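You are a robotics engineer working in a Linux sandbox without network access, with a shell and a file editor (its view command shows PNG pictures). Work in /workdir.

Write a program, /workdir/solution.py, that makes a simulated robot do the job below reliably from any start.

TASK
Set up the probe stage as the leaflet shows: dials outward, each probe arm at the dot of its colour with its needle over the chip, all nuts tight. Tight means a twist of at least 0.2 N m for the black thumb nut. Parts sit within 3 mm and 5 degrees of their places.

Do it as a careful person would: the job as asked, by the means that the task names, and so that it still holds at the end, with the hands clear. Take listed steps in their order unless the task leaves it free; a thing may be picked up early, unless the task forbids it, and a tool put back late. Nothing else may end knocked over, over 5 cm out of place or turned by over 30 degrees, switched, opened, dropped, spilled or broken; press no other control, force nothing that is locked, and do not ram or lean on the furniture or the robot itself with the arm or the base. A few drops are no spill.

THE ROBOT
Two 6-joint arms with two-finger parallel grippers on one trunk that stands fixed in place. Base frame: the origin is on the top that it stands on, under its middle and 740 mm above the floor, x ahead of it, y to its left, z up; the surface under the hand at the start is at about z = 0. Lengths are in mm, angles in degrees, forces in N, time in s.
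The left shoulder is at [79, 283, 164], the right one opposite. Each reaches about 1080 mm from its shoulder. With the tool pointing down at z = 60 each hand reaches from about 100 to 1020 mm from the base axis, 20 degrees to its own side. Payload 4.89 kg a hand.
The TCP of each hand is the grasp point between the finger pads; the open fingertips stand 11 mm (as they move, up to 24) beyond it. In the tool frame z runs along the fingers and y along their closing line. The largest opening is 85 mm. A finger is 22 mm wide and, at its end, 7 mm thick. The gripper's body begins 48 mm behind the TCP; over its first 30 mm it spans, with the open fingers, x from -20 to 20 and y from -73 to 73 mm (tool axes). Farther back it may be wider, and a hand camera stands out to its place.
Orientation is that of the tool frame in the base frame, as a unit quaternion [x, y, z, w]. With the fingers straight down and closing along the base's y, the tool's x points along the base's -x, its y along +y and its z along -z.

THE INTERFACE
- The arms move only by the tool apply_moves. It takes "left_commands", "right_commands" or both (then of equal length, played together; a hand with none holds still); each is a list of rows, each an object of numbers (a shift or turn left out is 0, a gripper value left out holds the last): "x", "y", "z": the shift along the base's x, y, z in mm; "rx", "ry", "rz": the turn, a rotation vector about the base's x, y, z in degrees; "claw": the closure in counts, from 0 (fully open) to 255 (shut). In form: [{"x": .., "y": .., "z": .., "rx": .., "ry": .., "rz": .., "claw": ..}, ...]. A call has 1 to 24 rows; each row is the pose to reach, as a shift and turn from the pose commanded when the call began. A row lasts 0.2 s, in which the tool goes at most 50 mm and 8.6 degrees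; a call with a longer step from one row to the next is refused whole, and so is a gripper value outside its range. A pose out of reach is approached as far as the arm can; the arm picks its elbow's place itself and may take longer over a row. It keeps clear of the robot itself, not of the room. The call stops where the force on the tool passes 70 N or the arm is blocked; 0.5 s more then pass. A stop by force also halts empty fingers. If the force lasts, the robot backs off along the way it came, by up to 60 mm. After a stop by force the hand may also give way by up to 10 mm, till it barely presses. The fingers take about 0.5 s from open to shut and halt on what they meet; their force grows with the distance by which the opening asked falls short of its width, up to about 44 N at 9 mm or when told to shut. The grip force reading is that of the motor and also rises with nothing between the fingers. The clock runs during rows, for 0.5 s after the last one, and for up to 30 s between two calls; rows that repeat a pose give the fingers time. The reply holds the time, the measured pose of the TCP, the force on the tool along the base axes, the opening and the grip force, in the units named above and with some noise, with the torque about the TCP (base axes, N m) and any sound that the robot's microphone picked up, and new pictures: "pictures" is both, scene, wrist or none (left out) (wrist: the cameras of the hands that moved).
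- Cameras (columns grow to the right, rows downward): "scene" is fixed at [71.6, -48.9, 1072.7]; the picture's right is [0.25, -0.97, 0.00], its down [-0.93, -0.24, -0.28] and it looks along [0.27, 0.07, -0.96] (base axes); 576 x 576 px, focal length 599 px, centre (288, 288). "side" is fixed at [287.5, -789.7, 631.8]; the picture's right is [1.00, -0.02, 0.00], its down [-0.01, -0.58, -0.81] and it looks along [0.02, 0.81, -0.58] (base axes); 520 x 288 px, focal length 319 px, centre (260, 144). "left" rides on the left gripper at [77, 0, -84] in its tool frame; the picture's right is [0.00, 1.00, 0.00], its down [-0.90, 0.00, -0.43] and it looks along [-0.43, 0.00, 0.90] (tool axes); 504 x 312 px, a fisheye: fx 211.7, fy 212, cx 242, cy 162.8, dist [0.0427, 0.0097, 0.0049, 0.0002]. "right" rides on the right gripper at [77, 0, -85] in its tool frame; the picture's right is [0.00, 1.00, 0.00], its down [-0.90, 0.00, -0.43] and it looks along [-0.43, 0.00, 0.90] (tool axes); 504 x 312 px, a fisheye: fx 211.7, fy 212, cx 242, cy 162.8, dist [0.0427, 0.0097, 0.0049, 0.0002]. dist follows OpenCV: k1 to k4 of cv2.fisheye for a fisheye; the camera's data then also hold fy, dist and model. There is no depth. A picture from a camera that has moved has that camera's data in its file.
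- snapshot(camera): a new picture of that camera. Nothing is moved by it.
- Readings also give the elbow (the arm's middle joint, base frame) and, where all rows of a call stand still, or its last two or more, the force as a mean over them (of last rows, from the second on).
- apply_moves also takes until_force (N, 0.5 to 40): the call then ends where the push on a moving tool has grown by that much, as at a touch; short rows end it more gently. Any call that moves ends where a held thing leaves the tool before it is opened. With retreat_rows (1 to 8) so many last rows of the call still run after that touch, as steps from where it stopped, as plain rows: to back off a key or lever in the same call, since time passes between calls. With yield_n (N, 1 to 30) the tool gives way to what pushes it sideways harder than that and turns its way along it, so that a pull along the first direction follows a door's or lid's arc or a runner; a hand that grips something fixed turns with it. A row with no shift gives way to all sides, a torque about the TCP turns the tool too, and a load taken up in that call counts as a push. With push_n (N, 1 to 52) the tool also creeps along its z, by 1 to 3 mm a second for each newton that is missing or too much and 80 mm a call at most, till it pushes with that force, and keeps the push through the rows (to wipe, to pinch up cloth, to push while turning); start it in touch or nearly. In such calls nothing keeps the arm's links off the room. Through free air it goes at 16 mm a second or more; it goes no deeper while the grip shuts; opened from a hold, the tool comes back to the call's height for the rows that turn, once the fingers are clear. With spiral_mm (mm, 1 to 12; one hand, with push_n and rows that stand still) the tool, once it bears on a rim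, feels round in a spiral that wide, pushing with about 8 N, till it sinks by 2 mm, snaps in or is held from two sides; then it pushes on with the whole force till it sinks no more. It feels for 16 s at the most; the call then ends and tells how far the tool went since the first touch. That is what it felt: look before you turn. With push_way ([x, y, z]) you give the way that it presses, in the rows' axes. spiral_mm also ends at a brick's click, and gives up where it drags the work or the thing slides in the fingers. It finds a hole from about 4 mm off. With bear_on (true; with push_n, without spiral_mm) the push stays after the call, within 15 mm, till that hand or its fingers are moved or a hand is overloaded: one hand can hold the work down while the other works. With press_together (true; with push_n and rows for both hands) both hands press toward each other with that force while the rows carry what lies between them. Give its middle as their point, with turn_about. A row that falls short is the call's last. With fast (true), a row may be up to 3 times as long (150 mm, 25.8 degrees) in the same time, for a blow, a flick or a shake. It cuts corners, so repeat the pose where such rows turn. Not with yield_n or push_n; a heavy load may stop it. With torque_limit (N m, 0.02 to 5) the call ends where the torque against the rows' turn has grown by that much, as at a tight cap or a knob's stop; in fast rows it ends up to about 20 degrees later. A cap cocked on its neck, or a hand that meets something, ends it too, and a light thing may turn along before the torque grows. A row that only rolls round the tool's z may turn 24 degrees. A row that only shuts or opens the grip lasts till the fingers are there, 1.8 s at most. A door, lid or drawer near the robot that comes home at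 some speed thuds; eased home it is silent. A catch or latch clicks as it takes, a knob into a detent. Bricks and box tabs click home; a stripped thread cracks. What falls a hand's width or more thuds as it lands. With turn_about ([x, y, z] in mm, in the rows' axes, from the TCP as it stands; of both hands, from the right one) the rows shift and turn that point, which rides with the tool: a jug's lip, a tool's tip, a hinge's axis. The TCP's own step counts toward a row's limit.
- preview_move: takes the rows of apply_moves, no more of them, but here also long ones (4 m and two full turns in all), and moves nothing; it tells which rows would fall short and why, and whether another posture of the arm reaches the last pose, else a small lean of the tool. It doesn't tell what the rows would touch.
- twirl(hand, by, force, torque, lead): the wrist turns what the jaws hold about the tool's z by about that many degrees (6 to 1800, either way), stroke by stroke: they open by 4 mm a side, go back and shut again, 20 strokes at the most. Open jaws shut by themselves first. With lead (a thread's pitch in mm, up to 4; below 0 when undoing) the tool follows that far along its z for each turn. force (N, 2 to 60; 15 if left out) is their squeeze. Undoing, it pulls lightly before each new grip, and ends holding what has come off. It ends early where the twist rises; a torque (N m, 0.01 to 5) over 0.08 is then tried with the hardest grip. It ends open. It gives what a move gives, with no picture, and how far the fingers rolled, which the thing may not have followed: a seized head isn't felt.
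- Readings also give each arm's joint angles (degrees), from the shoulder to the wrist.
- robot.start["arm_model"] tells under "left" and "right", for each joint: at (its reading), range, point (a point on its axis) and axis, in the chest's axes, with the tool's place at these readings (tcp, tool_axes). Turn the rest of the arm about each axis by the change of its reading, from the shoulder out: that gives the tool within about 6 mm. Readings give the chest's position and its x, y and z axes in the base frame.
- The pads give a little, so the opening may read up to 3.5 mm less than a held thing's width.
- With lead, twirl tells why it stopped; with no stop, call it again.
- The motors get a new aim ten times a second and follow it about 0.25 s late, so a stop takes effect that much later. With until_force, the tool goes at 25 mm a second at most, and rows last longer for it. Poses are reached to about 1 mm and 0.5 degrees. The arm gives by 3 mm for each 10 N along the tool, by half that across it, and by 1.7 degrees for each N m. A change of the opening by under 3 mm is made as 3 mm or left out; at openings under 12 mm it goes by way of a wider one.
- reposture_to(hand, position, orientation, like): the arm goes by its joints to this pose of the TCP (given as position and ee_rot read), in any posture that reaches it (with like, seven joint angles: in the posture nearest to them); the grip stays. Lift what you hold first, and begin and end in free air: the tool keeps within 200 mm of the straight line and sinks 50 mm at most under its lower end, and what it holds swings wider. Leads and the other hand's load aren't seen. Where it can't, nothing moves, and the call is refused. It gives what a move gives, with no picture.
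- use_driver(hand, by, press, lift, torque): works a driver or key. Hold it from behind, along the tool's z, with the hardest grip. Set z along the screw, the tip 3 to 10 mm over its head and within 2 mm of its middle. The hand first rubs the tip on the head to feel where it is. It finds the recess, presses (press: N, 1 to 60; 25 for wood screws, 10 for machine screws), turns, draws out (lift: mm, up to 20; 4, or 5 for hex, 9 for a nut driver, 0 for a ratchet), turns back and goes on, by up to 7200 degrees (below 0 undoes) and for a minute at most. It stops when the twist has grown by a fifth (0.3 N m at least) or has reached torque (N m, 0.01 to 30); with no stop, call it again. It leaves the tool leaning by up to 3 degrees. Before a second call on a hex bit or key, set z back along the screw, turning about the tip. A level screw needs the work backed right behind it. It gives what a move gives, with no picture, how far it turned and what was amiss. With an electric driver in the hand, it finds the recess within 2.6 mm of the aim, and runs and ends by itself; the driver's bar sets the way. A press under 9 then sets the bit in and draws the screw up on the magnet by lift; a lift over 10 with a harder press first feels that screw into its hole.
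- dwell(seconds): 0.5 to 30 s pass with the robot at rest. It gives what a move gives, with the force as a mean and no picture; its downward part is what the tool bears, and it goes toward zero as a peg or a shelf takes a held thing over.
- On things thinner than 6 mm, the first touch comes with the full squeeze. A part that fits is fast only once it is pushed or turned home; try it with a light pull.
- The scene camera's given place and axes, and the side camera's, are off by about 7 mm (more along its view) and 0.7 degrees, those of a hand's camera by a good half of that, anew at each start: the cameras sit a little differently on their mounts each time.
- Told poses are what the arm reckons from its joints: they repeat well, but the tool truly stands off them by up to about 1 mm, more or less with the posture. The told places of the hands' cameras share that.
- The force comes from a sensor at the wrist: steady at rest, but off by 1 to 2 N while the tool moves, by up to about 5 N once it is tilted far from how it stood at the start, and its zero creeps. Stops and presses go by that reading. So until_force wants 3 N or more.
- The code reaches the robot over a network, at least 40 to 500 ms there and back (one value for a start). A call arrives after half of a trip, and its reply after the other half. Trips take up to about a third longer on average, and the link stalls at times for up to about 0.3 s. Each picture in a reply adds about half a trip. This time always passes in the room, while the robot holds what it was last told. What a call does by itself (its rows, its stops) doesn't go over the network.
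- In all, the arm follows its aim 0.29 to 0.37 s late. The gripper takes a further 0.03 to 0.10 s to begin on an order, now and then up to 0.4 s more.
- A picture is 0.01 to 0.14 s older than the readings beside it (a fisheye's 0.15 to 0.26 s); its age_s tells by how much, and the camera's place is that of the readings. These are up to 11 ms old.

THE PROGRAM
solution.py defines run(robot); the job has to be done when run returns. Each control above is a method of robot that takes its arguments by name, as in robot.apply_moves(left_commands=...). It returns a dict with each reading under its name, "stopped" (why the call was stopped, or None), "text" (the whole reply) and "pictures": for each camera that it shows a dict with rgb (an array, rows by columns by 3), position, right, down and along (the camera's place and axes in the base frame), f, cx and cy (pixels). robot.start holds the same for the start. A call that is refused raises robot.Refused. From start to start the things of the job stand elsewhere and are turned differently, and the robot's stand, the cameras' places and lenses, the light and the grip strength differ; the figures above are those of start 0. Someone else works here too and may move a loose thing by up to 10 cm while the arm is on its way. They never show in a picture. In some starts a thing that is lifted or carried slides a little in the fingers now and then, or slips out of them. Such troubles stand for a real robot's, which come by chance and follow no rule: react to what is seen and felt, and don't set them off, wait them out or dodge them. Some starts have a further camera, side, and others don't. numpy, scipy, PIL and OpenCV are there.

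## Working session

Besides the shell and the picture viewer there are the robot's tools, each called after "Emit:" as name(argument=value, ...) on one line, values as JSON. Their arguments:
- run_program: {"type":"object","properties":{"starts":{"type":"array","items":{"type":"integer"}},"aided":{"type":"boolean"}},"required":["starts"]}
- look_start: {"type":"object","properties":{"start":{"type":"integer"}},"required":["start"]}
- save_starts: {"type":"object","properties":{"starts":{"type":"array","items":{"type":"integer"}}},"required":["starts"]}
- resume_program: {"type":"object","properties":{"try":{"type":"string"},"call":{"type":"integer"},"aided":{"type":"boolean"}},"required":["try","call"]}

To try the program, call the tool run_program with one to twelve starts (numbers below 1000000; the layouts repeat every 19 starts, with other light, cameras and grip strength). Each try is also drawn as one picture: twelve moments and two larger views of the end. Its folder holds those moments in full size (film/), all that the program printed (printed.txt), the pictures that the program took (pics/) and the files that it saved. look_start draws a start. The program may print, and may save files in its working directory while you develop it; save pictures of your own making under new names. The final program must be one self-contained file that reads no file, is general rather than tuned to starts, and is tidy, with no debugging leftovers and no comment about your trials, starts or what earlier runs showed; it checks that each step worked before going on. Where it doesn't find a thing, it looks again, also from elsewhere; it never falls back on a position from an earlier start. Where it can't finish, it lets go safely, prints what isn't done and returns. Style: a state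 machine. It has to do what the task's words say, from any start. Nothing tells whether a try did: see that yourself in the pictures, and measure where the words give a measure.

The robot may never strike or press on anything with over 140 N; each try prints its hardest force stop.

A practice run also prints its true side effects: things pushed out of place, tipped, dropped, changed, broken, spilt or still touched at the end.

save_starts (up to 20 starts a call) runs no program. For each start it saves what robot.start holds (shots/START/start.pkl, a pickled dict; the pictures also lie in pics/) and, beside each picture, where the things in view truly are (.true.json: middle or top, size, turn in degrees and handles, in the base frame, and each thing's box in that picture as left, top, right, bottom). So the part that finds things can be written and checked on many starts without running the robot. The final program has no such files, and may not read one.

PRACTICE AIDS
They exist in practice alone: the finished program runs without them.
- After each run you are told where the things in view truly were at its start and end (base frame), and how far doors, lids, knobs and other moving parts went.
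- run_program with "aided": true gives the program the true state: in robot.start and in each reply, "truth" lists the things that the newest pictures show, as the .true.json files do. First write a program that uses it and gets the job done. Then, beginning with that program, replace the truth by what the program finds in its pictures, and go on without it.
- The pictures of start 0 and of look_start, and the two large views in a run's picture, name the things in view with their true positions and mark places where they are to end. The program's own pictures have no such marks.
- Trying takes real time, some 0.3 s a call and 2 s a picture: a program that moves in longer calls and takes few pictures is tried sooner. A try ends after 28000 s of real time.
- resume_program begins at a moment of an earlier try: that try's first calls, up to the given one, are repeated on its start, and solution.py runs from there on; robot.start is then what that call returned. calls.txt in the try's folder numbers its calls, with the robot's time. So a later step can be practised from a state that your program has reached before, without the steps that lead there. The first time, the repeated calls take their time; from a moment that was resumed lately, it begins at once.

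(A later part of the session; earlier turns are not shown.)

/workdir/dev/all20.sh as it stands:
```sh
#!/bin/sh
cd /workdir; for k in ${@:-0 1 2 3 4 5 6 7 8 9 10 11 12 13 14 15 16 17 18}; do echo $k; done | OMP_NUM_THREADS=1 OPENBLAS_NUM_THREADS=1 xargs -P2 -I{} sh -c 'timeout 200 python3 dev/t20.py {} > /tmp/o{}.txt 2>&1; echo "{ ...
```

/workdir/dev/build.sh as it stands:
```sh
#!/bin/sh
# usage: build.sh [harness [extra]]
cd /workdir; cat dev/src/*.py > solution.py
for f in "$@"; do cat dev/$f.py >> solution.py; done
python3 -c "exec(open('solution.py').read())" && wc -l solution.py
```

```bash
cd /workdir && sed -i '42,46d' dev/src/40_picture.py && sed -n 30,48p dev/src/40_picture.py && grep -n "\.rays(" dev/src/*.py; sh dev/build.sh && timeout 500 sh dev/all20.sh 0 2 6 9 13
```

```text
        return local[..., :2] * scale[..., None] * self.focal + self.centre

    def project(self, points):
        return self.pixels(apply(inverse(self.eye), points))

    def rays(self, pixels):
        flat = (np.asarray(pixels, float) - self.centre) / self.focal
        r = np.linalg.norm(flat, axis=-1, keepdims=True) + 1e-9
        table = np.linspace(0, 1.5, 300)
        theta = np.interp(r, self.bend(table), table)
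        return np.concatenate([flat / r * np.sin(theta), np.cos(theta)], axis=-1) @ self.eye[:3, :3].T

    def inside(self, pixels, margin=4):
        return (np.all((pixels > margin) & (pixels < self.size - 1 - margin), axis=-1)
                & (np.linalg.norm((pixels - self.centre) / self.focal, axis=-1) < self.FIELD))

    def shows(self, points, solids=MAST, margin=12):
        """Tells for each point whether it is in the picture with none of the robot before it."""
        eye = self.eye[:3, 3]
dev/src/46_search.py:40:        rays = picture.rays(pixels).reshape(-1, 3)
2472 solution.py
0:  1 sim 877 s, real 22 s, 158 pictures; previews refused 2
2:  1 sim 870 s, real 23 s, 158 pictures; previews refused 3
6:  1 sim 857 s, real 18 s, 153 pictures; previews refused 0
9:  1 sim 806 s, real 17 s, 148 pictures; previews refused 2
13:  1 sim 794 s, real 17 s, 143 pictures; previews refused 2
```

```bash
cd /workdir && ls runs | tail -10; d=$(ls -d runs/017* | head -1); ls $d; head -5 $d/calls.txt | cut -c1-300; grep -l "leant" runs/017*/* -r | head; df -h . | tail -1
```

```text
017_start16
017_start21
017_start25
017_start26
017_start28
017_start3
017_start34
017_start4
017_start6
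017_start7
calls.txt
film
film.png
log.txt
pics
printed.txt
shots.pkl
solution.py
1 1.2 s apply_moves
2 1.4 s preview_move
3 4.4 s apply_moves
4 4.6 s snapshot
5 5.3 s preview_move
runs/017_start16/log.txt
runs/017_start21/log.txt
/dev/vda        252G  5.3G   76G   7% /
```

Emit:
run_program(starts=[1900,1901,1902,1903,1904,1905,1906,1907,1908,1909,1910,1911])

```text
start 1900: the program ran to its end; ended at 1788 s after 701 calls; force stops 0; side effects: none; picture: runs/018_start1900/film.png
truly, at the start (base frame, mm): brass chuck middle [409.0, 230.0, 16.0], turned -142.0 degrees; chip carrier middle [462.0, -235.0, 16.0], turned 3.0 degrees; probe positioner middle [190.0, 347.0, 25.0], turned -89.0 degrees; red probe arm middle [250.0, -223.0, 21.0], turned -90.0 degrees; probe positioner middle [340.0, -362.0, 25.0], turned 34.0 degrees; blue probe arm middle [94.0, 165.0, 6.0], turned 64.0 degrees; probe positioner middle [335.0, 358.0, 25.0], turned 89.0 degrees; yellow probe arm middle [172.0, -238.0, 14.0], turned 76.0 degrees; probe positioner middle [104.0, -144.0, 17.0], turned -121.0 degrees; green probe arm middle [225.0, 221.0, 14.0], turned -93.0 degrees; black thumb nut middle [89.0, -244.0, 7.0], turned -162.0 degrees; black thumb nut middle [288.0, 291.0, 15.0], turned 13.0 degrees; black thumb nut middle [226.0, -328.0, 15.0], turned 93.0 degrees; black thumb nut middle [64.0, 287.0, 7.0], turned 88.0 degrees; probe stage leaflet middle [603.0, -9.0, 133.0], turned -88.0 degrees; pink kit board middle [325.0, -10.0, 8.0], turned -90.0 degrees
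truly, at the end (base frame, mm): brass chuck middle [272.0, -10.0, 34.0], turned -153.0 degrees; chip carrier middle [273.0, -11.0, 46.0], turned -89.0 degrees; probe positioner middle [225.0, 65.0, 43.0], turned 122.0 degrees; red probe arm middle [301.0, 36.0, 60.0], turned 57.0 degrees; probe positioner middle [319.0, -84.0, 43.0], turned -58.0 degrees; blue probe arm middle [301.0, -56.0, 60.0], turned -58.0 degrees; probe positioner middle [320.0, 65.0, 43.0], turned 57.0 degrees; yellow probe arm middle [243.0, 37.0, 60.0], turned 122.0 degrees; probe positioner middle [225.0, -85.0, 43.0], turned -122.0 degrees; green probe arm middle [243.0, -55.0, 60.0], turned -122.0 degrees; black thumb nut middle [228.0, -79.0, 75.0], turned 173.0 degrees; black thumb nut middle [229.0, 60.0, 75.0], turned -14.0 degrees; black thumb nut middle [315.0, -79.0, 75.0], turned 81.0 degrees; black thumb nut middle [316.0, 60.0, 75.0], turned 79.0 degrees; probe stage leaflet middle [603.0, -9.0, 133.0], turned -88.0 degrees
carry: the yellow probe arm cannot be brought to its place as it is held
The probe stage is set up and all nuts are tight.

start 1901: the program ran to its end; ended at 1631 s after 646 calls; force stops 0; side effects: none; picture: runs/018_start1901/film.png
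truly, at the start (base frame, mm): brass chuck middle [355.0, 360.0, 16.0], turned 74.0 degrees; chip carrier middle [454.0, -260.0, 16.0], turned -2.0 degrees; probe positioner middle [306.0, 187.0, 25.0], turned 90.0 degrees; red probe arm middle [250.0, -223.0, 21.0], turned -90.0 degrees; probe positioner middle [266.0, -411.0, 21.0], turned -108.0 degrees; blue probe arm middle [197.0, 203.0, 21.0], turned 90.0 degrees; probe positioner middle [306.0, 277.0, 25.0], turned 90.0 degrees; yellow probe arm middle [154.0, -240.0, 11.0], turned -121.0 degrees; probe positioner middle [23.0, -111.0, 17.0], turned 49.0 degrees; green probe arm middle [250.0, 203.0, 21.0], turned 90.0 degrees; black thumb nut middle [167.0, -331.0, 15.0], turned 5.0 degrees; black thumb nut middle [244.0, 288.0, 15.0], turned -139.0 degrees; black thumb nut middle [322.0, -358.0, 15.0], turned 98.0 degrees; black thumb nut middle [130.0, 153.0, 7.0], turned -68.0 degrees; probe stage leaflet middle [609.0, 89.0, 133.0], turned -89.0 degrees; pink kit board middle [325.0, -10.0, 8.0], turned -90.0 degrees
truly, at the end (base frame, mm): brass chuck middle [271.0, -10.0, 34.0], turned 73.0 degrees; chip carrier middle [271.0, -10.0, 46.0], turned -90.0 degrees; probe positioner middle [319.0, 65.0, 43.0], turned 57.0 degrees; red probe arm middle [300.0, 36.0, 60.0], turned 57.0 degrees; probe positioner middle [224.0, -84.0, 43.0], turned -123.0 degrees; blue probe arm middle [299.0, -58.0, 60.0], turned -58.0 degrees; probe positioner middle [225.0, 66.0, 43.0], turned 121.0 degrees; yellow probe arm middle [242.0, 37.0, 60.0], turned 121.0 degrees; probe positioner middle [317.0, -86.0, 43.0], turned -58.0 degrees; green probe arm middle [242.0, -57.0, 60.0], turned -124.0 degrees; black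 thumb nut middle [227.0, -79.0, 75.0], turned -20.0 degrees; black thumb nut middle [315.0, 59.0, 75.0], turned -162.0 degrees; black thumb nut middle [314.0, -80.0, 75.0], turned 84.0 degrees; black thumb nut middle [228.0, 60.0, 75.0], turned -67.0 degrees; probe stage leaflet middle [609.0, 89.0, 133.0], turned -89.0 degrees
inspect: the chip carrier is no longer there
The probe stage is set up and all nuts are tight.

start 1902: the program ran to its end; ended at 1823 s after 687 calls; force stops 0; side effects: none; picture: runs/018_start1902/film.png
truly, at the start (base frame, mm): brass chuck middle [467.0, 253.0, 16.0], turned -93.0 degrees; chip carrier middle [380.0, -313.0, 16.0], turned 82.0 degrees; probe positioner middle [29.0, 96.0, 17.0], turned -23.0 degrees; red probe arm middle [310.0, -202.0, 14.0], turned 76.0 degrees; probe positioner middle [296.0, -396.0, 24.0], turned 113.0 degrees; blue probe arm middle [197.0, 203.0, 21.0], turned 90.0 degrees; probe positioner middle [316.0, 178.0, 25.0], turned -120.0 degrees; yellow probe arm middle [206.0, -207.0, 15.0], turned 67.0 degrees; probe positioner middle [4.0, -121.0, 17.0], turned -136.0 degrees; green probe arm middle [231.0, 190.0, 14.0], turned 109.0 degrees; black thumb nut middle [199.0, -288.0, 15.0], turned -118.0 degrees; black thumb nut middle [251.0, 305.0, 15.0], turned -90.0 degrees; black thumb nut middle [288.0, -285.0, 15.0], turned -66.0 degrees; black thumb nut middle [71.0, 176.0, 7.0], turned 41.0 degrees; probe stage leaflet middle [590.0, -10.0, 133.0], turned -90.0 degrees; pink kit board middle [325.0, -10.0, 8.0], turned -90.0 degrees
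truly, at the end (base frame, mm): brass chuck middle [272.0, -10.0, 34.0], turned -105.0 degrees; chip carrier middle [272.0, -11.0, 46.0], turned -90.0 degrees; probe positioner middle [318.0, -85.0, 43.0], turned -58.0 degrees; red probe arm middle [301.0, 35.0, 60.0], turned 58.0 degrees; probe positioner middle [224.0, 65.0, 43.0], turned 122.0 degrees; blue probe arm middle [301.0, -57.0, 60.0], turned -57.0 degrees; probe positioner middle [319.0, 65.0, 43.0], turned 58.0 degrees; yellow probe arm middle [242.0, 36.0, 60.0], turned 123.0 degrees; probe positioner middle [224.0, -85.0, 43.0], turned -122.0 degrees; green probe arm middle [242.0, -56.0, 60.0], turned -122.0 degrees; black thumb nut middle [228.0, -80.0, 75.0], turned -136.0 degrees; black thumb nut middle [315.0, 59.0, 75.0], turned -102.0 degrees; black thumb nut middle [315.0, -80.0, 75.0], turned -98.0 degrees; black thumb nut middle [228.0, 59.0, 75.0], turned 14.0 degrees; probe stage leaflet middle [590.0, -10.0, 133.0], turned -90.0 degrees
grasp: the positioner is not where it was seen
inspect: the positioner is no longer there
The probe stage is set up and all nuts are tight.

start 1903: the program ran to its end; ended at 1669 s after 630 calls; force stops 1, the hardest at 70 N; side effects: none; picture: runs/018_start1903/film.png
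truly, at the start (base frame, mm): brass chuck middle [426.0, 285.0, 16.0], turned -165.0 degrees; chip carrier middle [441.0, -303.0, 16.0], turned -118.0 degrees; probe positioner middle [270.0, 389.0, 21.0], turned -11.0 degrees; red probe arm middle [231.0, -203.0, 18.0], turned -147.0 degrees; probe positioner middle [144.0, -314.0, 17.0], turned 73.0 degrees; blue probe arm middle [143.0, 247.0, 10.0], turned 157.0 degrees; probe positioner middle [336.0, 312.0, 25.0], turned -146.0 degrees; yellow probe arm middle [92.0, -176.0, 6.0], turned -37.0 degrees; probe positioner middle [319.0, -383.0, 25.0], turned -105.0 degrees; green probe arm middle [250.0, 203.0, 21.0], turned 90.0 degrees; black thumb nut middle [193.0, -361.0, 15.0], turned -73.0 degrees; black thumb nut middle [239.0, 283.0, 15.0], turned 90.0 degrees; black thumb nut middle [251.0, -325.0, 15.0], turned -90.0 degrees; black thumb nut middle [28.0, 213.0, 7.0], turned -79.0 degrees; probe stage leaflet middle [603.0, -17.0, 133.0], turned -92.0 degrees; pink kit board middle [325.0, -10.0, 8.0], turned -90.0 degrees
truly, at the end (base frame, mm): brass chuck middle [272.0, -10.0, 34.0], turned -165.0 degrees; chip carrier middle [271.0, -10.0, 46.0], turned -90.0 degrees; probe positioner middle [318.0, 65.0, 43.0], turned 58.0 degrees; red probe arm middle [300.0, 36.0, 60.0], turned 58.0 degrees; probe positioner middle [225.0, -85.0, 43.0], turned -122.0 degrees; blue probe arm middle [301.0, -56.0, 60.0], turned -57.0 degrees; probe positioner middle [224.0, 65.0, 43.0], turned 122.0 degrees; yellow probe arm middle [242.0, 37.0, 60.0], turned 123.0 degrees; probe positioner middle [319.0, -85.0, 43.0], turned -58.0 degrees; green probe arm middle [243.0, -57.0, 60.0], turned -122.0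 degrees; black thumb nut middle [315.0, -79.0, 75.0], turned -139.0 degrees; black thumb nut middle [228.0, 59.0, 75.0], turned 61.0 degrees; black thumb nut middle [228.0, -80.0, 75.0], turned -106.0 degrees; black thumb nut middle [315.0, 60.0, 75.0], turned -92.0 degrees; probe stage leaflet middle [603.0, -17.0, 133.0], turned -92.0 degrees
check: the green probe arm at the green dot does not sit as it should
inspect: the yellow probe arm is no longer there
The probe stage is set up and all nuts are tight.

start 1904: the program ran to its end; ended at 1605 s after 655 calls; force stops 0; side effects: none; picture: runs/018_start1904/film.png
truly, at the start (base frame, mm): brass chuck middle [439.0, 228.0, 16.0], turned -46.0 degrees; chip carrier middle [349.0, -278.0, 16.0], turned -42.0 degrees; probe positioner middle [177.0, 182.0, 25.0], turned 57.0 degrees; red probe arm middle [236.0, -205.0, 14.0], turned -10.0 degrees; probe positioner middle [103.0, -139.0, 17.0], turned -72.0 degrees; blue probe arm middle [87.0, 177.0, 6.0], turned -44.0 degrees; probe positioner middle [254.0, 367.0, 25.0], turned 16.0 degrees; yellow probe arm middle [113.0, -300.0, 6.0], turned 47.0 degrees; probe positioner middle [343.0, -368.0, 25.0], turned -57.0 degrees; green probe arm middle [230.0, 223.0, 14.0], turned 97.0 degrees; black thumb nut middle [194.0, -325.0, 15.0], turned -90.0 degrees; black thumb nut middle [199.0, 320.0, 15.0], turned -88.0 degrees; black thumb nut middle [284.0, -366.0, 15.0], turned 147.0 degrees; black thumb nut middle [109.0, 255.0, 7.0], turned -37.0 degrees; probe stage leaflet middle [604.0, 0.0, 133.0], turned -89.0 degrees; pink kit board middle [325.0, -10.0, 8.0], turned -90.0 degrees
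truly, at the end (base frame, mm): brass chuck middle [272.0, -10.0, 34.0], turned -34.0 degrees; chip carrier middle [272.0, -10.0, 46.0], turned -90.0 degrees; probe positioner middle [318.0, 66.0, 43.0], turned 58.0 degrees; red probe arm middle [301.0, 37.0, 60.0], turned 58.0 degrees; probe positioner middle [225.0, -85.0, 43.0], turned -122.0 degrees; blue probe arm middle [301.0, -57.0, 60.0], turned -57.0 degrees; probe positioner middle [224.0, 66.0, 43.0], turned 122.0 degrees; yellow probe arm middle [242.0, 37.0, 60.0], turned 122.0 degrees; probe positioner middle [319.0, -85.0, 43.0], turned -58.0 degrees; green probe arm middle [243.0, -56.0, 60.0], turned -121.0 degrees; black thumb nut middle [228.0, -79.0, 75.0], turned -124.0 degrees; black thumb nut middle [315.0, 60.0, 75.0], turned -101.0 degrees; black thumb nut middle [315.0, -79.0, 75.0], turned 141.0 degrees; black thumb nut middle [228.0, 60.0, 75.0], turned -52.0 degrees; probe stage leaflet middle [604.0, 0.0, 133.0], turned -89.0 degrees
grasp: stopped in row 5 (right hand): the held thing left the tool; the commanded pose is now the measured one
grasp: the fingers did not close on the green probe arm as they should
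The probe stage is set up and all nuts are tight.

start 1905: the program ran to its end; ended at 1588 s after 630 calls; force stops 0; side effects: none; picture: runs/018_start1905/film.png
truly, at the start (base frame, mm): brass chuck middle [344.0, 220.0, 16.0], turned 25.0 degrees; chip carrier middle [424.0, -332.0, 16.0], turned -168.0 degrees; probe positioner middle [74.0, -58.0, 17.0], turned 9.0 degrees; red probe arm middle [250.0, -223.0, 21.0], turned -90.0 degrees; probe positioner middle [83.0, -142.0, 17.0], turned 69.0 degrees; blue probe arm middle [130.0, 252.0, 10.0], turned -10.0 degrees; probe positioner middle [23.0, 274.0, 17.0], turned 145.0 degrees; yellow probe arm middle [174.0, -221.0, 21.0], turned -18.0 degrees; probe positioner middle [315.0, -192.0, 25.0], turned 149.0 degrees; green probe arm middle [250.0, 203.0, 21.0], turned 90.0 degrees; black thumb nut middle [79.0, -305.0, 7.0], turned 41.0 degrees; black thumb nut middle [332.0, 368.0, 15.0], turned -120.0 degrees; black thumb nut middle [264.0, -356.0, 15.0], turned -6.0 degrees; black thumb nut middle [194.0, 305.0, 15.0], turned -90.0 degrees; probe stage leaflet middle [612.0, -45.0, 133.0], turned -90.0 degrees
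truly, at the end (base frame, mm): brass chuck middle [272.0, -10.0, 34.0], turned 34.0 degrees; chip carrier middle [272.0, -10.0, 46.0], turned -89.0 degrees; probe positioner middle [319.0, -85.0, 43.0], turned -58.0 degrees; red probe arm middle [301.0, 37.0, 60.0], turned 58.0 degrees; probe positioner middle [319.0, 66.0, 43.0], turned 58.0 degrees; blue probe arm middle [302.0, -56.0, 60.0], turned -58.0 degrees; probe positioner middle [225.0, 65.0, 43.0], turned 123.0 degrees; yellow probe arm middle [244.0, 37.0, 60.0], turned 123.0 degrees; probe positioner middle [225.0, -85.0, 43.0], turned -121.0 degrees; green probe arm middle [242.0, -56.0, 60.0], turned -121.0 degrees; black thumb nut middle [316.0, -79.0, 75.0], turned 26.0 degrees; black thumb nut middle [315.0, 60.0, 75.0], turned -138.0 degrees; black thumb nut middle [229.0, -80.0, 75.0], turned -23.0 degrees; black thumb nut middle [228.0, 60.0, 75.0], turned -122.0 degrees; probe stage leaflet middle [612.0, -45.0, 133.0], turned -90.0 degrees
inspect: the chip carrier is no longer there
check: the green probe arm at the green dot does not sit as it should
check: the blue probe arm at the blue dot does not sit as it should
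The probe stage is set up and all nuts are tight.

start 1906: the program ran to its end; ended at 1685 s after 674 calls; force stops 0; side effects: none; picture: runs/018_start1906/film.png
truly, at the start (base frame, mm): brass chuck middle [420.0, 312.0, 16.0], turned 102.0 degrees; chip carrier middle [401.0, -248.0, 16.0], turned 81.0 degrees; probe positioner middle [79.0, 96.0, 17.0], turned -143.0 degrees; red probe arm middle [250.0, -123.0, 21.0], turned -90.0 degrees; probe positioner middle [314.0, -124.0, 25.0], turned 87.0 degrees; blue probe arm middle [170.0, 360.0, 15.0], turned 179.0 degrees; probe positioner middle [145.0, 301.0, 21.0], turned 118.0 degrees; yellow probe arm middle [197.0, -123.0, 21.0], turned -90.0 degrees; probe positioner middle [306.0, -197.0, 25.0], turned -90.0 degrees; green probe arm middle [287.0, 330.0, 14.0], turned -1.0 degrees; black thumb nut middle [72.0, -238.0, 7.0], turned 97.0 degrees; black thumb nut middle [322.0, 466.0, 15.0], turned 145.0 degrees; black thumb nut middle [245.0, -244.0, 15.0], turned 75.0 degrees; black thumb nut middle [184.0, 460.0, 15.0], turned -165.0 degrees; probe stage leaflet middle [592.0, 93.0, 133.0], turned -90.0 degrees; pink kit board middle [325.0, 90.0, 8.0], turned -90.0 degrees
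truly, at the end (base frame, mm): brass chuck middle [271.0, 90.0, 34.0], turned 90.0 degrees; chip carrier middle [272.0, 90.0, 46.0], turned -90.0 degrees; probe positioner middle [225.0, 15.0, 43.0], turned -122.0 degrees; red probe arm middle [301.0, 137.0, 60.0], turned 58.0 degrees; probe positioner middle [318.0, 166.0, 43.0], turned 59.0 degrees; blue probe arm middle [301.0, 44.0, 60.0], turned -58.0 degrees; probe positioner middle [224.0, 165.0, 43.0], turned 122.0 degrees; yellow probe arm middle [243.0, 136.0, 60.0], turned 122.0 degrees; probe positioner middle [319.0, 15.0, 43.0], turned -58.0 degrees; green probe arm middle [242.0, 44.0, 60.0], turned -122.0 degrees; black thumb nut middle [315.0, 21.0, 75.0], turned 83.0 degrees; black thumb nut middle [315.0, 160.0, 75.0], turned 126.0 degrees; black thumb nut middle [229.0, 20.0, 75.0], turned 23.0 degrees; black thumb nut middle [228.0, 159.0, 75.0], turned 176.0 degrees
grasp: stopped in row 5 (right hand): the held thing left the tool; the commanded pose is now the measured one
The probe stage is set up and all nuts are tight.

start 1907: the program ran to its end; ended at 1604 s after 622 calls; force stops 0; side effects: none; picture: runs/018_start1907/film.png
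truly, at the start (base frame, mm): brass chuck middle [436.0, 161.0, 16.0], turned 98.0 degrees; chip carrier middle [355.0, -431.0, 16.0], turned -167.0 degrees; probe positioner middle [74.0, -124.0, 17.0], turned 151.0 degrees; red probe arm middle [302.0, -310.0, 14.0], turned -48.0 degrees; probe positioner middle [227.0, -474.0, 25.0], turned -11.0 degrees; blue probe arm middle [92.0, 143.0, 6.0], turned 32.0 degrees; probe positioner middle [99.0, -47.0, 17.0], turned 37.0 degrees; yellow probe arm middle [201.0, -275.0, 14.0], turned -166.0 degrees; probe positioner middle [306.0, -396.0, 25.0], turned -90.0 degrees; green probe arm middle [250.0, 103.0, 21.0], turned 90.0 degrees; black thumb nut middle [157.0, -471.0, 10.0], turned -71.0 degrees; black thumb nut middle [256.0, 244.0, 15.0], turned -173.0 degrees; black thumb nut middle [257.0, -384.0, 15.0], turned -173.0 degrees; black thumb nut middle [173.0, 256.0, 15.0], turned -148.0 degrees; probe stage leaflet middle [590.0, -110.0, 133.0], turned -90.0 degrees; pink kit board middle [325.0, -110.0, 8.0], turned -90.0 degrees
truly, at the end (base frame, mm): brass chuck middle [272.0, -111.0, 34.0], turned 90.0 degrees; chip carrier middle [271.0, -111.0, 46.0], turned -90.0 degrees; probe positioner middle [225.0, -34.0, 43.0], turned 121.0 degrees; red probe arm middle [301.0, -64.0, 60.0], turned 58.0 degrees; probe positioner middle [224.0, -184.0, 43.0], turned -122.0 degrees; blue probe arm middle [300.0, -157.0, 60.0], turned -58.0 degrees; probe positioner middle [319.0, -35.0, 43.0], turned 58.0 degrees; yellow probe arm middle [242.0, -63.0, 60.0], turned 122.0 degrees; probe positioner middle [318.0, -185.0, 43.0], turned -58.0 degrees; green probe arm middle [242.0, -156.0, 60.0], turned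 -122.0 degrees; black thumb nut middle [314.0, -180.0, 75.0], turned -78.0 degrees; black thumb nut middle [229.0, -40.0, 75.0], turned 149.0 degrees; black thumb nut middle [228.0, -179.0, 75.0], turned 157.0 degrees; black thumb nut middle [315.0, -41.0, 75.0], turned -170.0 degrees; probe stage leaflet middle [590.0, -110.0, 133.0], turned -90.0 degrees; pink kit board middle [325.0, -110.0, 8.0], turned -90.0 degrees
The probe stage is set up and all nuts are tight.

start 1908: the program ran to its end; ended at 1983 s after 811 calls; force stops 0; side effects: none; picture: runs/018_start1908/film.png
truly, at the start (base frame, mm): brass chuck middle [405.0, 321.0, 16.0], turned -175.0 degrees; chip carrier middle [378.0, -346.0, 16.0], turned 119.0 degrees; probe positioner middle [26.0, 236.0, 17.0], turned 72.0 degrees; red probe arm middle [260.0, -242.0, 25.0], turned 99.0 degrees; probe positioner middle [198.0, -415.0, 14.0], turned 1.0 degrees; blue probe arm middle [127.0, 199.0, 6.0], turned 110.0 degrees; probe positioner middle [316.0, 359.0, 25.0], turned -170.0 degrees; yellow probe arm middle [160.0, -288.0, 10.0], turned 173.0 degrees; probe positioner middle [333.0, -229.0, 25.0], turned 101.0 degrees; green probe arm middle [255.0, 228.0, 21.0], turned -87.0 degrees; black thumb nut middle [198.0, -346.0, 15.0], turned -160.0 degrees; black thumb nut middle [250.0, 344.0, 15.0], turned 55.0 degrees; black thumb nut middle [294.0, -379.0, 15.0], turned -159.0 degrees; black thumb nut middle [158.0, 327.0, 12.0], turned 160.0 degrees; probe stage leaflet middle [599.0, 71.0, 133.0], turned -88.0 degrees; pink kit board middle [325.0, -10.0, 8.0], turned -90.0 degrees
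truly, at the end (base frame, mm): brass chuck middle [271.0, -10.0, 34.0], turned 173.0 degrees; chip carrier middle [271.0, -10.0, 46.0], turned -90.0 degrees; probe positioner middle [318.0, 66.0, 43.0], turned 58.0 degrees; red probe arm middle [299.0, 37.0, 60.0], turned 58.0 degrees; probe positioner middle [318.0, -84.0, 43.0], turned -58.0 degrees; blue probe arm middle [299.0, -56.0, 60.0], turned -58.0 degrees; probe positioner middle [225.0, -85.0, 43.0], turned -122.0 degrees; yellow probe arm middle [243.0, 37.0, 60.0], turned 123.0 degrees; probe positioner middle [224.0, 65.0, 43.0], turned 123.0 degrees; green probe arm middle [242.0, -56.0, 60.0], turned -122.0 degrees; black thumb nut middle [228.0, -79.0, 75.0], turned 149.0 degrees; black thumb nut middle [227.0, 60.0, 75.0], turned 28.0 degrees; black thumb nut middle [315.0, -79.0, 75.0], turned 177.0 degrees; black thumb nut middle [314.0, 60.0, 75.0], turned 111.0 degrees; probe stage leaflet middle [599.0, 71.0, 133.0], turned -88.0 degrees
grasp: stopped in row 5 (right hand): the held thing left the tool; the commanded pose is now the measured one
grasp: stopped in row 5 (right hand): the held thing left the tool; the commanded pose is now the measured one
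carry: stopped in row 5 (right hand): the held thing left the tool; the commanded pose is now the measured one
carry: stopped in row 3 (left hand): the held thing left the tool; the commanded pose is now the measured one
The probe stage is set up and all nuts are tight.

start 1909: the program ran to its end; ended at 1596 s after 636 calls; force stops 0; side effects: none; picture: runs/018_start1909/film.png
truly, at the start (base frame, mm): brass chuck middle [429.0, 313.0, 16.0], turned -114.0 degrees; chip carrier middle [398.0, -283.0, 16.0], turned 123.0 degrees; probe positioner middle [327.0, 346.0, 25.0], turned 134.0 degrees; red probe arm middle [269.0, -216.0, 14.0], turned -90.0 degrees; probe positioner middle [107.0, 16.0, 17.0], turned -124.0 degrees; blue probe arm middle [128.0, 199.0, 6.0], turned -115.0 degrees; probe positioner middle [235.0, 361.0, 25.0], turned -27.0 degrees; yellow probe arm middle [176.0, -253.0, 14.0], turned 103.0 degrees; probe positioner middle [282.0, -326.0, 25.0], turned 97.0 degrees; green probe arm middle [250.0, 203.0, 21.0], turned 90.0 degrees; black thumb nut middle [166.0, -374.0, 15.0], turned 101.0 degrees; black thumb nut middle [284.0, 264.0, 15.0], turned 80.0 degrees; black thumb nut middle [333.0, -373.0, 15.0], turned -16.0 degrees; black thumb nut middle [158.0, 331.0, 11.0], turned 64.0 degrees; probe stage leaflet middle [610.0, -15.0, 133.0], turned -91.0 degrees; pink kit board middle [325.0, -10.0, 8.0], turned -90.0 degrees
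truly, at the end (base frame, mm): brass chuck middle [271.0, -9.0, 34.0], turned -118.0 degrees; chip carrier middle [271.0, -10.0, 46.0], turned -91.0 degrees; probe positioner middle [318.0, 67.0, 43.0], turned 58.0 degrees; red probe arm middle [300.0, 38.0, 60.0], turned 57.0 degrees; probe positioner middle [224.0, -84.0, 43.0], turned -122.0 degrees; blue probe arm middle [299.0, -56.0, 60.0], turned -58.0 degrees; probe positioner middle [318.0, -84.0, 43.0], turned -58.0 degrees; yellow probe arm middle [241.0, 37.0, 60.0], turned 121.0 degrees; probe positioner middle [224.0, 66.0, 43.0], turned 122.0 degrees; green probe arm middle [242.0, -55.0, 60.0], turned -122.0 degrees; black thumb nut middle [228.0, -79.0, 75.0], turned 65.0 degrees; black thumb nut middle [315.0, 60.0, 75.0], turned 67.0 degrees; black thumb nut middle [314.0, -79.0, 75.0], turned -44.0 degrees; black thumb nut middle [228.0, 60.0, 75.0], turned 7.0 degrees; probe stage leaflet middle [610.0, -15.0, 133.0], turned -91.0 degrees
inspect: the positioner is no longer there
The probe stage is set up and all nuts are tight.

start 1910: the program ran to its end; ended at 1666 s after 722 calls; force stops 0; side effects: none; picture: runs/018_start1910/film.png
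truly, at the start (base frame, mm): brass chuck middle [372.0, 308.0, 16.0], turned 1.0 degrees; chip carrier middle [420.0, -323.0, 16.0], turned 126.0 degrees; probe positioner middle [73.0, 92.0, 17.0], turned -78.0 degrees; red probe arm middle [265.0, -281.0, 14.0], turned 179.0 degrees; probe positioner middle [86.0, -85.0, 17.0], turned 180.0 degrees; blue probe arm middle [150.0, 192.0, 10.0], turned 56.0 degrees; probe positioner middle [285.0, 316.0, 25.0], turned 45.0 degrees; yellow probe arm middle [130.0, -207.0, 6.0], turned -122.0 degrees; probe positioner middle [311.0, -350.0, 25.0], turned 21.0 degrees; green probe arm middle [250.0, 222.0, 25.0], turned -94.0 degrees; black thumb nut middle [210.0, -354.0, 15.0], turned 8.0 degrees; black thumb nut middle [180.0, 376.0, 12.0], turned 139.0 degrees; black thumb nut middle [251.0, -325.0, 15.0], turned -90.0 degrees; black thumb nut middle [69.0, 173.0, 7.0], turned 144.0 degrees; probe stage leaflet middle [600.0, 8.0, 133.0], turned -89.0 degrees; pink kit board middle [325.0, -10.0, 8.0], turned -90.0 degrees
truly, at the end (base frame, mm): brass chuck middle [271.0, -10.0, 34.0], turned -9.0 degrees; chip carrier middle [271.0, -10.0, 46.0], turned -90.0 degrees; probe positioner middle [319.0, -85.0, 43.0], turned -58.0 degrees; red probe arm middle [301.0, 37.0, 60.0], turned 58.0 degrees; probe positioner middle [225.0, -85.0, 43.0], turned -122.0 degrees; blue probe arm middle [301.0, -56.0, 60.0], turned -58.0 degrees; probe positioner middle [225.0, 65.0, 43.0], turned 122.0 degrees; yellow probe arm middle [242.0, 36.0, 60.0], turned 121.0 degrees; probe positioner middle [319.0, 66.0, 43.0], turned 58.0 degrees; green probe arm middle [243.0, -57.0, 60.0], turned -122.0 degrees; black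 thumb nut middle [316.0, -79.0, 75.0], turned -20.0 degrees; black thumb nut middle [315.0, 60.0, 75.0], turned 82.0 degrees; black thumb nut middle [229.0, -80.0, 75.0], turned -98.0 degrees; black thumb nut middle [228.0, 59.0, 75.0], turned 125.0 degrees; probe stage leaflet middle [600.0, 8.0, 133.0], turned -89.0 degrees
The probe stage is set up and all nuts are tight.

start 1911: the program ran to its end; ended at 1843 s after 787 calls; force stops 0; side effects: none; picture: runs/018_start1911/film.png
truly, at the start (base frame, mm): brass chuck middle [445.0, 330.0, 16.0], turned 154.0 degrees; chip carrier middle [392.0, -201.0, 16.0], turned -93.0 degrees; probe positioner middle [317.0, 472.0, 25.0], turned -118.0 degrees; red probe arm middle [250.0, -123.0, 21.0], turned -90.0 degrees; probe positioner middle [103.0, -20.0, 17.0], turned -104.0 degrees; blue probe arm middle [197.0, 303.0, 21.0], turned 90.0 degrees; probe positioner middle [27.0, 195.0, 17.0], turned 103.0 degrees; yellow probe arm middle [123.0, -135.0, 6.0], turned 48.0 degrees; probe positioner middle [181.0, -290.0, 25.0], turned -102.0 degrees; green probe arm middle [229.0, 313.0, 14.0], turned -89.0 degrees; black thumb nut middle [183.0, -208.0, 15.0], turned 114.0 degrees; black thumb nut middle [251.0, 405.0, 15.0], turned -90.0 degrees; black thumb nut middle [239.0, -280.0, 15.0], turned 62.0 degrees; black thumb nut middle [120.0, 324.0, 7.0], turned -5.0 degrees; probe stage leaflet middle [597.0, 108.0, 133.0], turned -91.0 degrees; pink kit board middle [325.0, 90.0, 8.0], turned -90.0 degrees
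truly, at the end (base frame, mm): brass chuck middle [273.0, 89.0, 34.0], turned 168.0 degrees; chip carrier middle [273.0, 90.0, 46.0], turned -90.0 degrees; probe positioner middle [319.0, 15.0, 43.0], turned -58.0 degrees; red probe arm middle [301.0, 137.0, 60.0], turned 58.0 degrees; probe positioner middle [225.0, 15.0, 43.0], turned -122.0 degrees; blue probe arm middle [301.0, 43.0, 60.0], turned -58.0 degrees; probe positioner middle [225.0, 164.0, 43.0], turned 122.0 degrees; yellow probe arm middle [243.0, 136.0, 60.0], turned 122.0 degrees; probe positioner middle [319.0, 165.0, 43.0], turned 58.0 degrees; green probe arm middle [243.0, 43.0, 60.0], turned -122.0 degrees; black thumb nut middle [229.0, 20.0, 75.0], turned 100.0 degrees; black thumb nut middle [229.0, 159.0, 75.0], turned -114.0 degrees; black thumb nut middle [316.0, 20.0, 75.0], turned 38.0 degrees; black thumb nut middle [316.0, 159.0, 75.0], turned -26.0 degrees
grasp: the hand fell short of its aim
The probe stage is set up and all nuts are tight.
```

```bash
cd /workdir && cmp solution.py runs/018_start1903/solution.py && echo same && ls runs/018_start1903 runs/018_start1903/film && cat runs/018_start1903/printed.txt && grep -v "apply_moves$\|preview_move$\|snapshot$" runs/018_start1903/calls.txt | head -40; ls runs/018_start1903/pics | wc -l; ls runs/018_start1903/pics | head
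```

```text
same
runs/018_start1903:
calls.txt
film
film.png
pics
printed.txt
solution.py

runs/018_start1903/film:
00_0s.png
01_39s.png
02_86s.png
03_138s.png
04_219s.png
05_313s.png
06_484s.png
07_668s.png
08_887s.png
09_1111s.png
10_1446s.png
11_1669s.png
check: the green probe arm at the green dot does not sit as it should
inspect: the yellow probe arm is no longer there
The probe stage is set up and all nuts are tight.
459 822.6 s twirl
460 887.0 s twirl
461 922.8 s twirl
502 1048.9 s twirl
503 1111.5 s twirl
504 1147.3 s twirl
544 1271.8 s twirl
545 1334.9 s twirl
546 1371.6 s twirl
588 1511.7 s twirl
589 1574.2 s twirl
590 1620.5 s twirl
326
000_left.json
000_left.png
000_right.json
000_right.png
000_scene.json
000_scene.png
000_side.json
000_side.png
006_left.json
006_left.png
```

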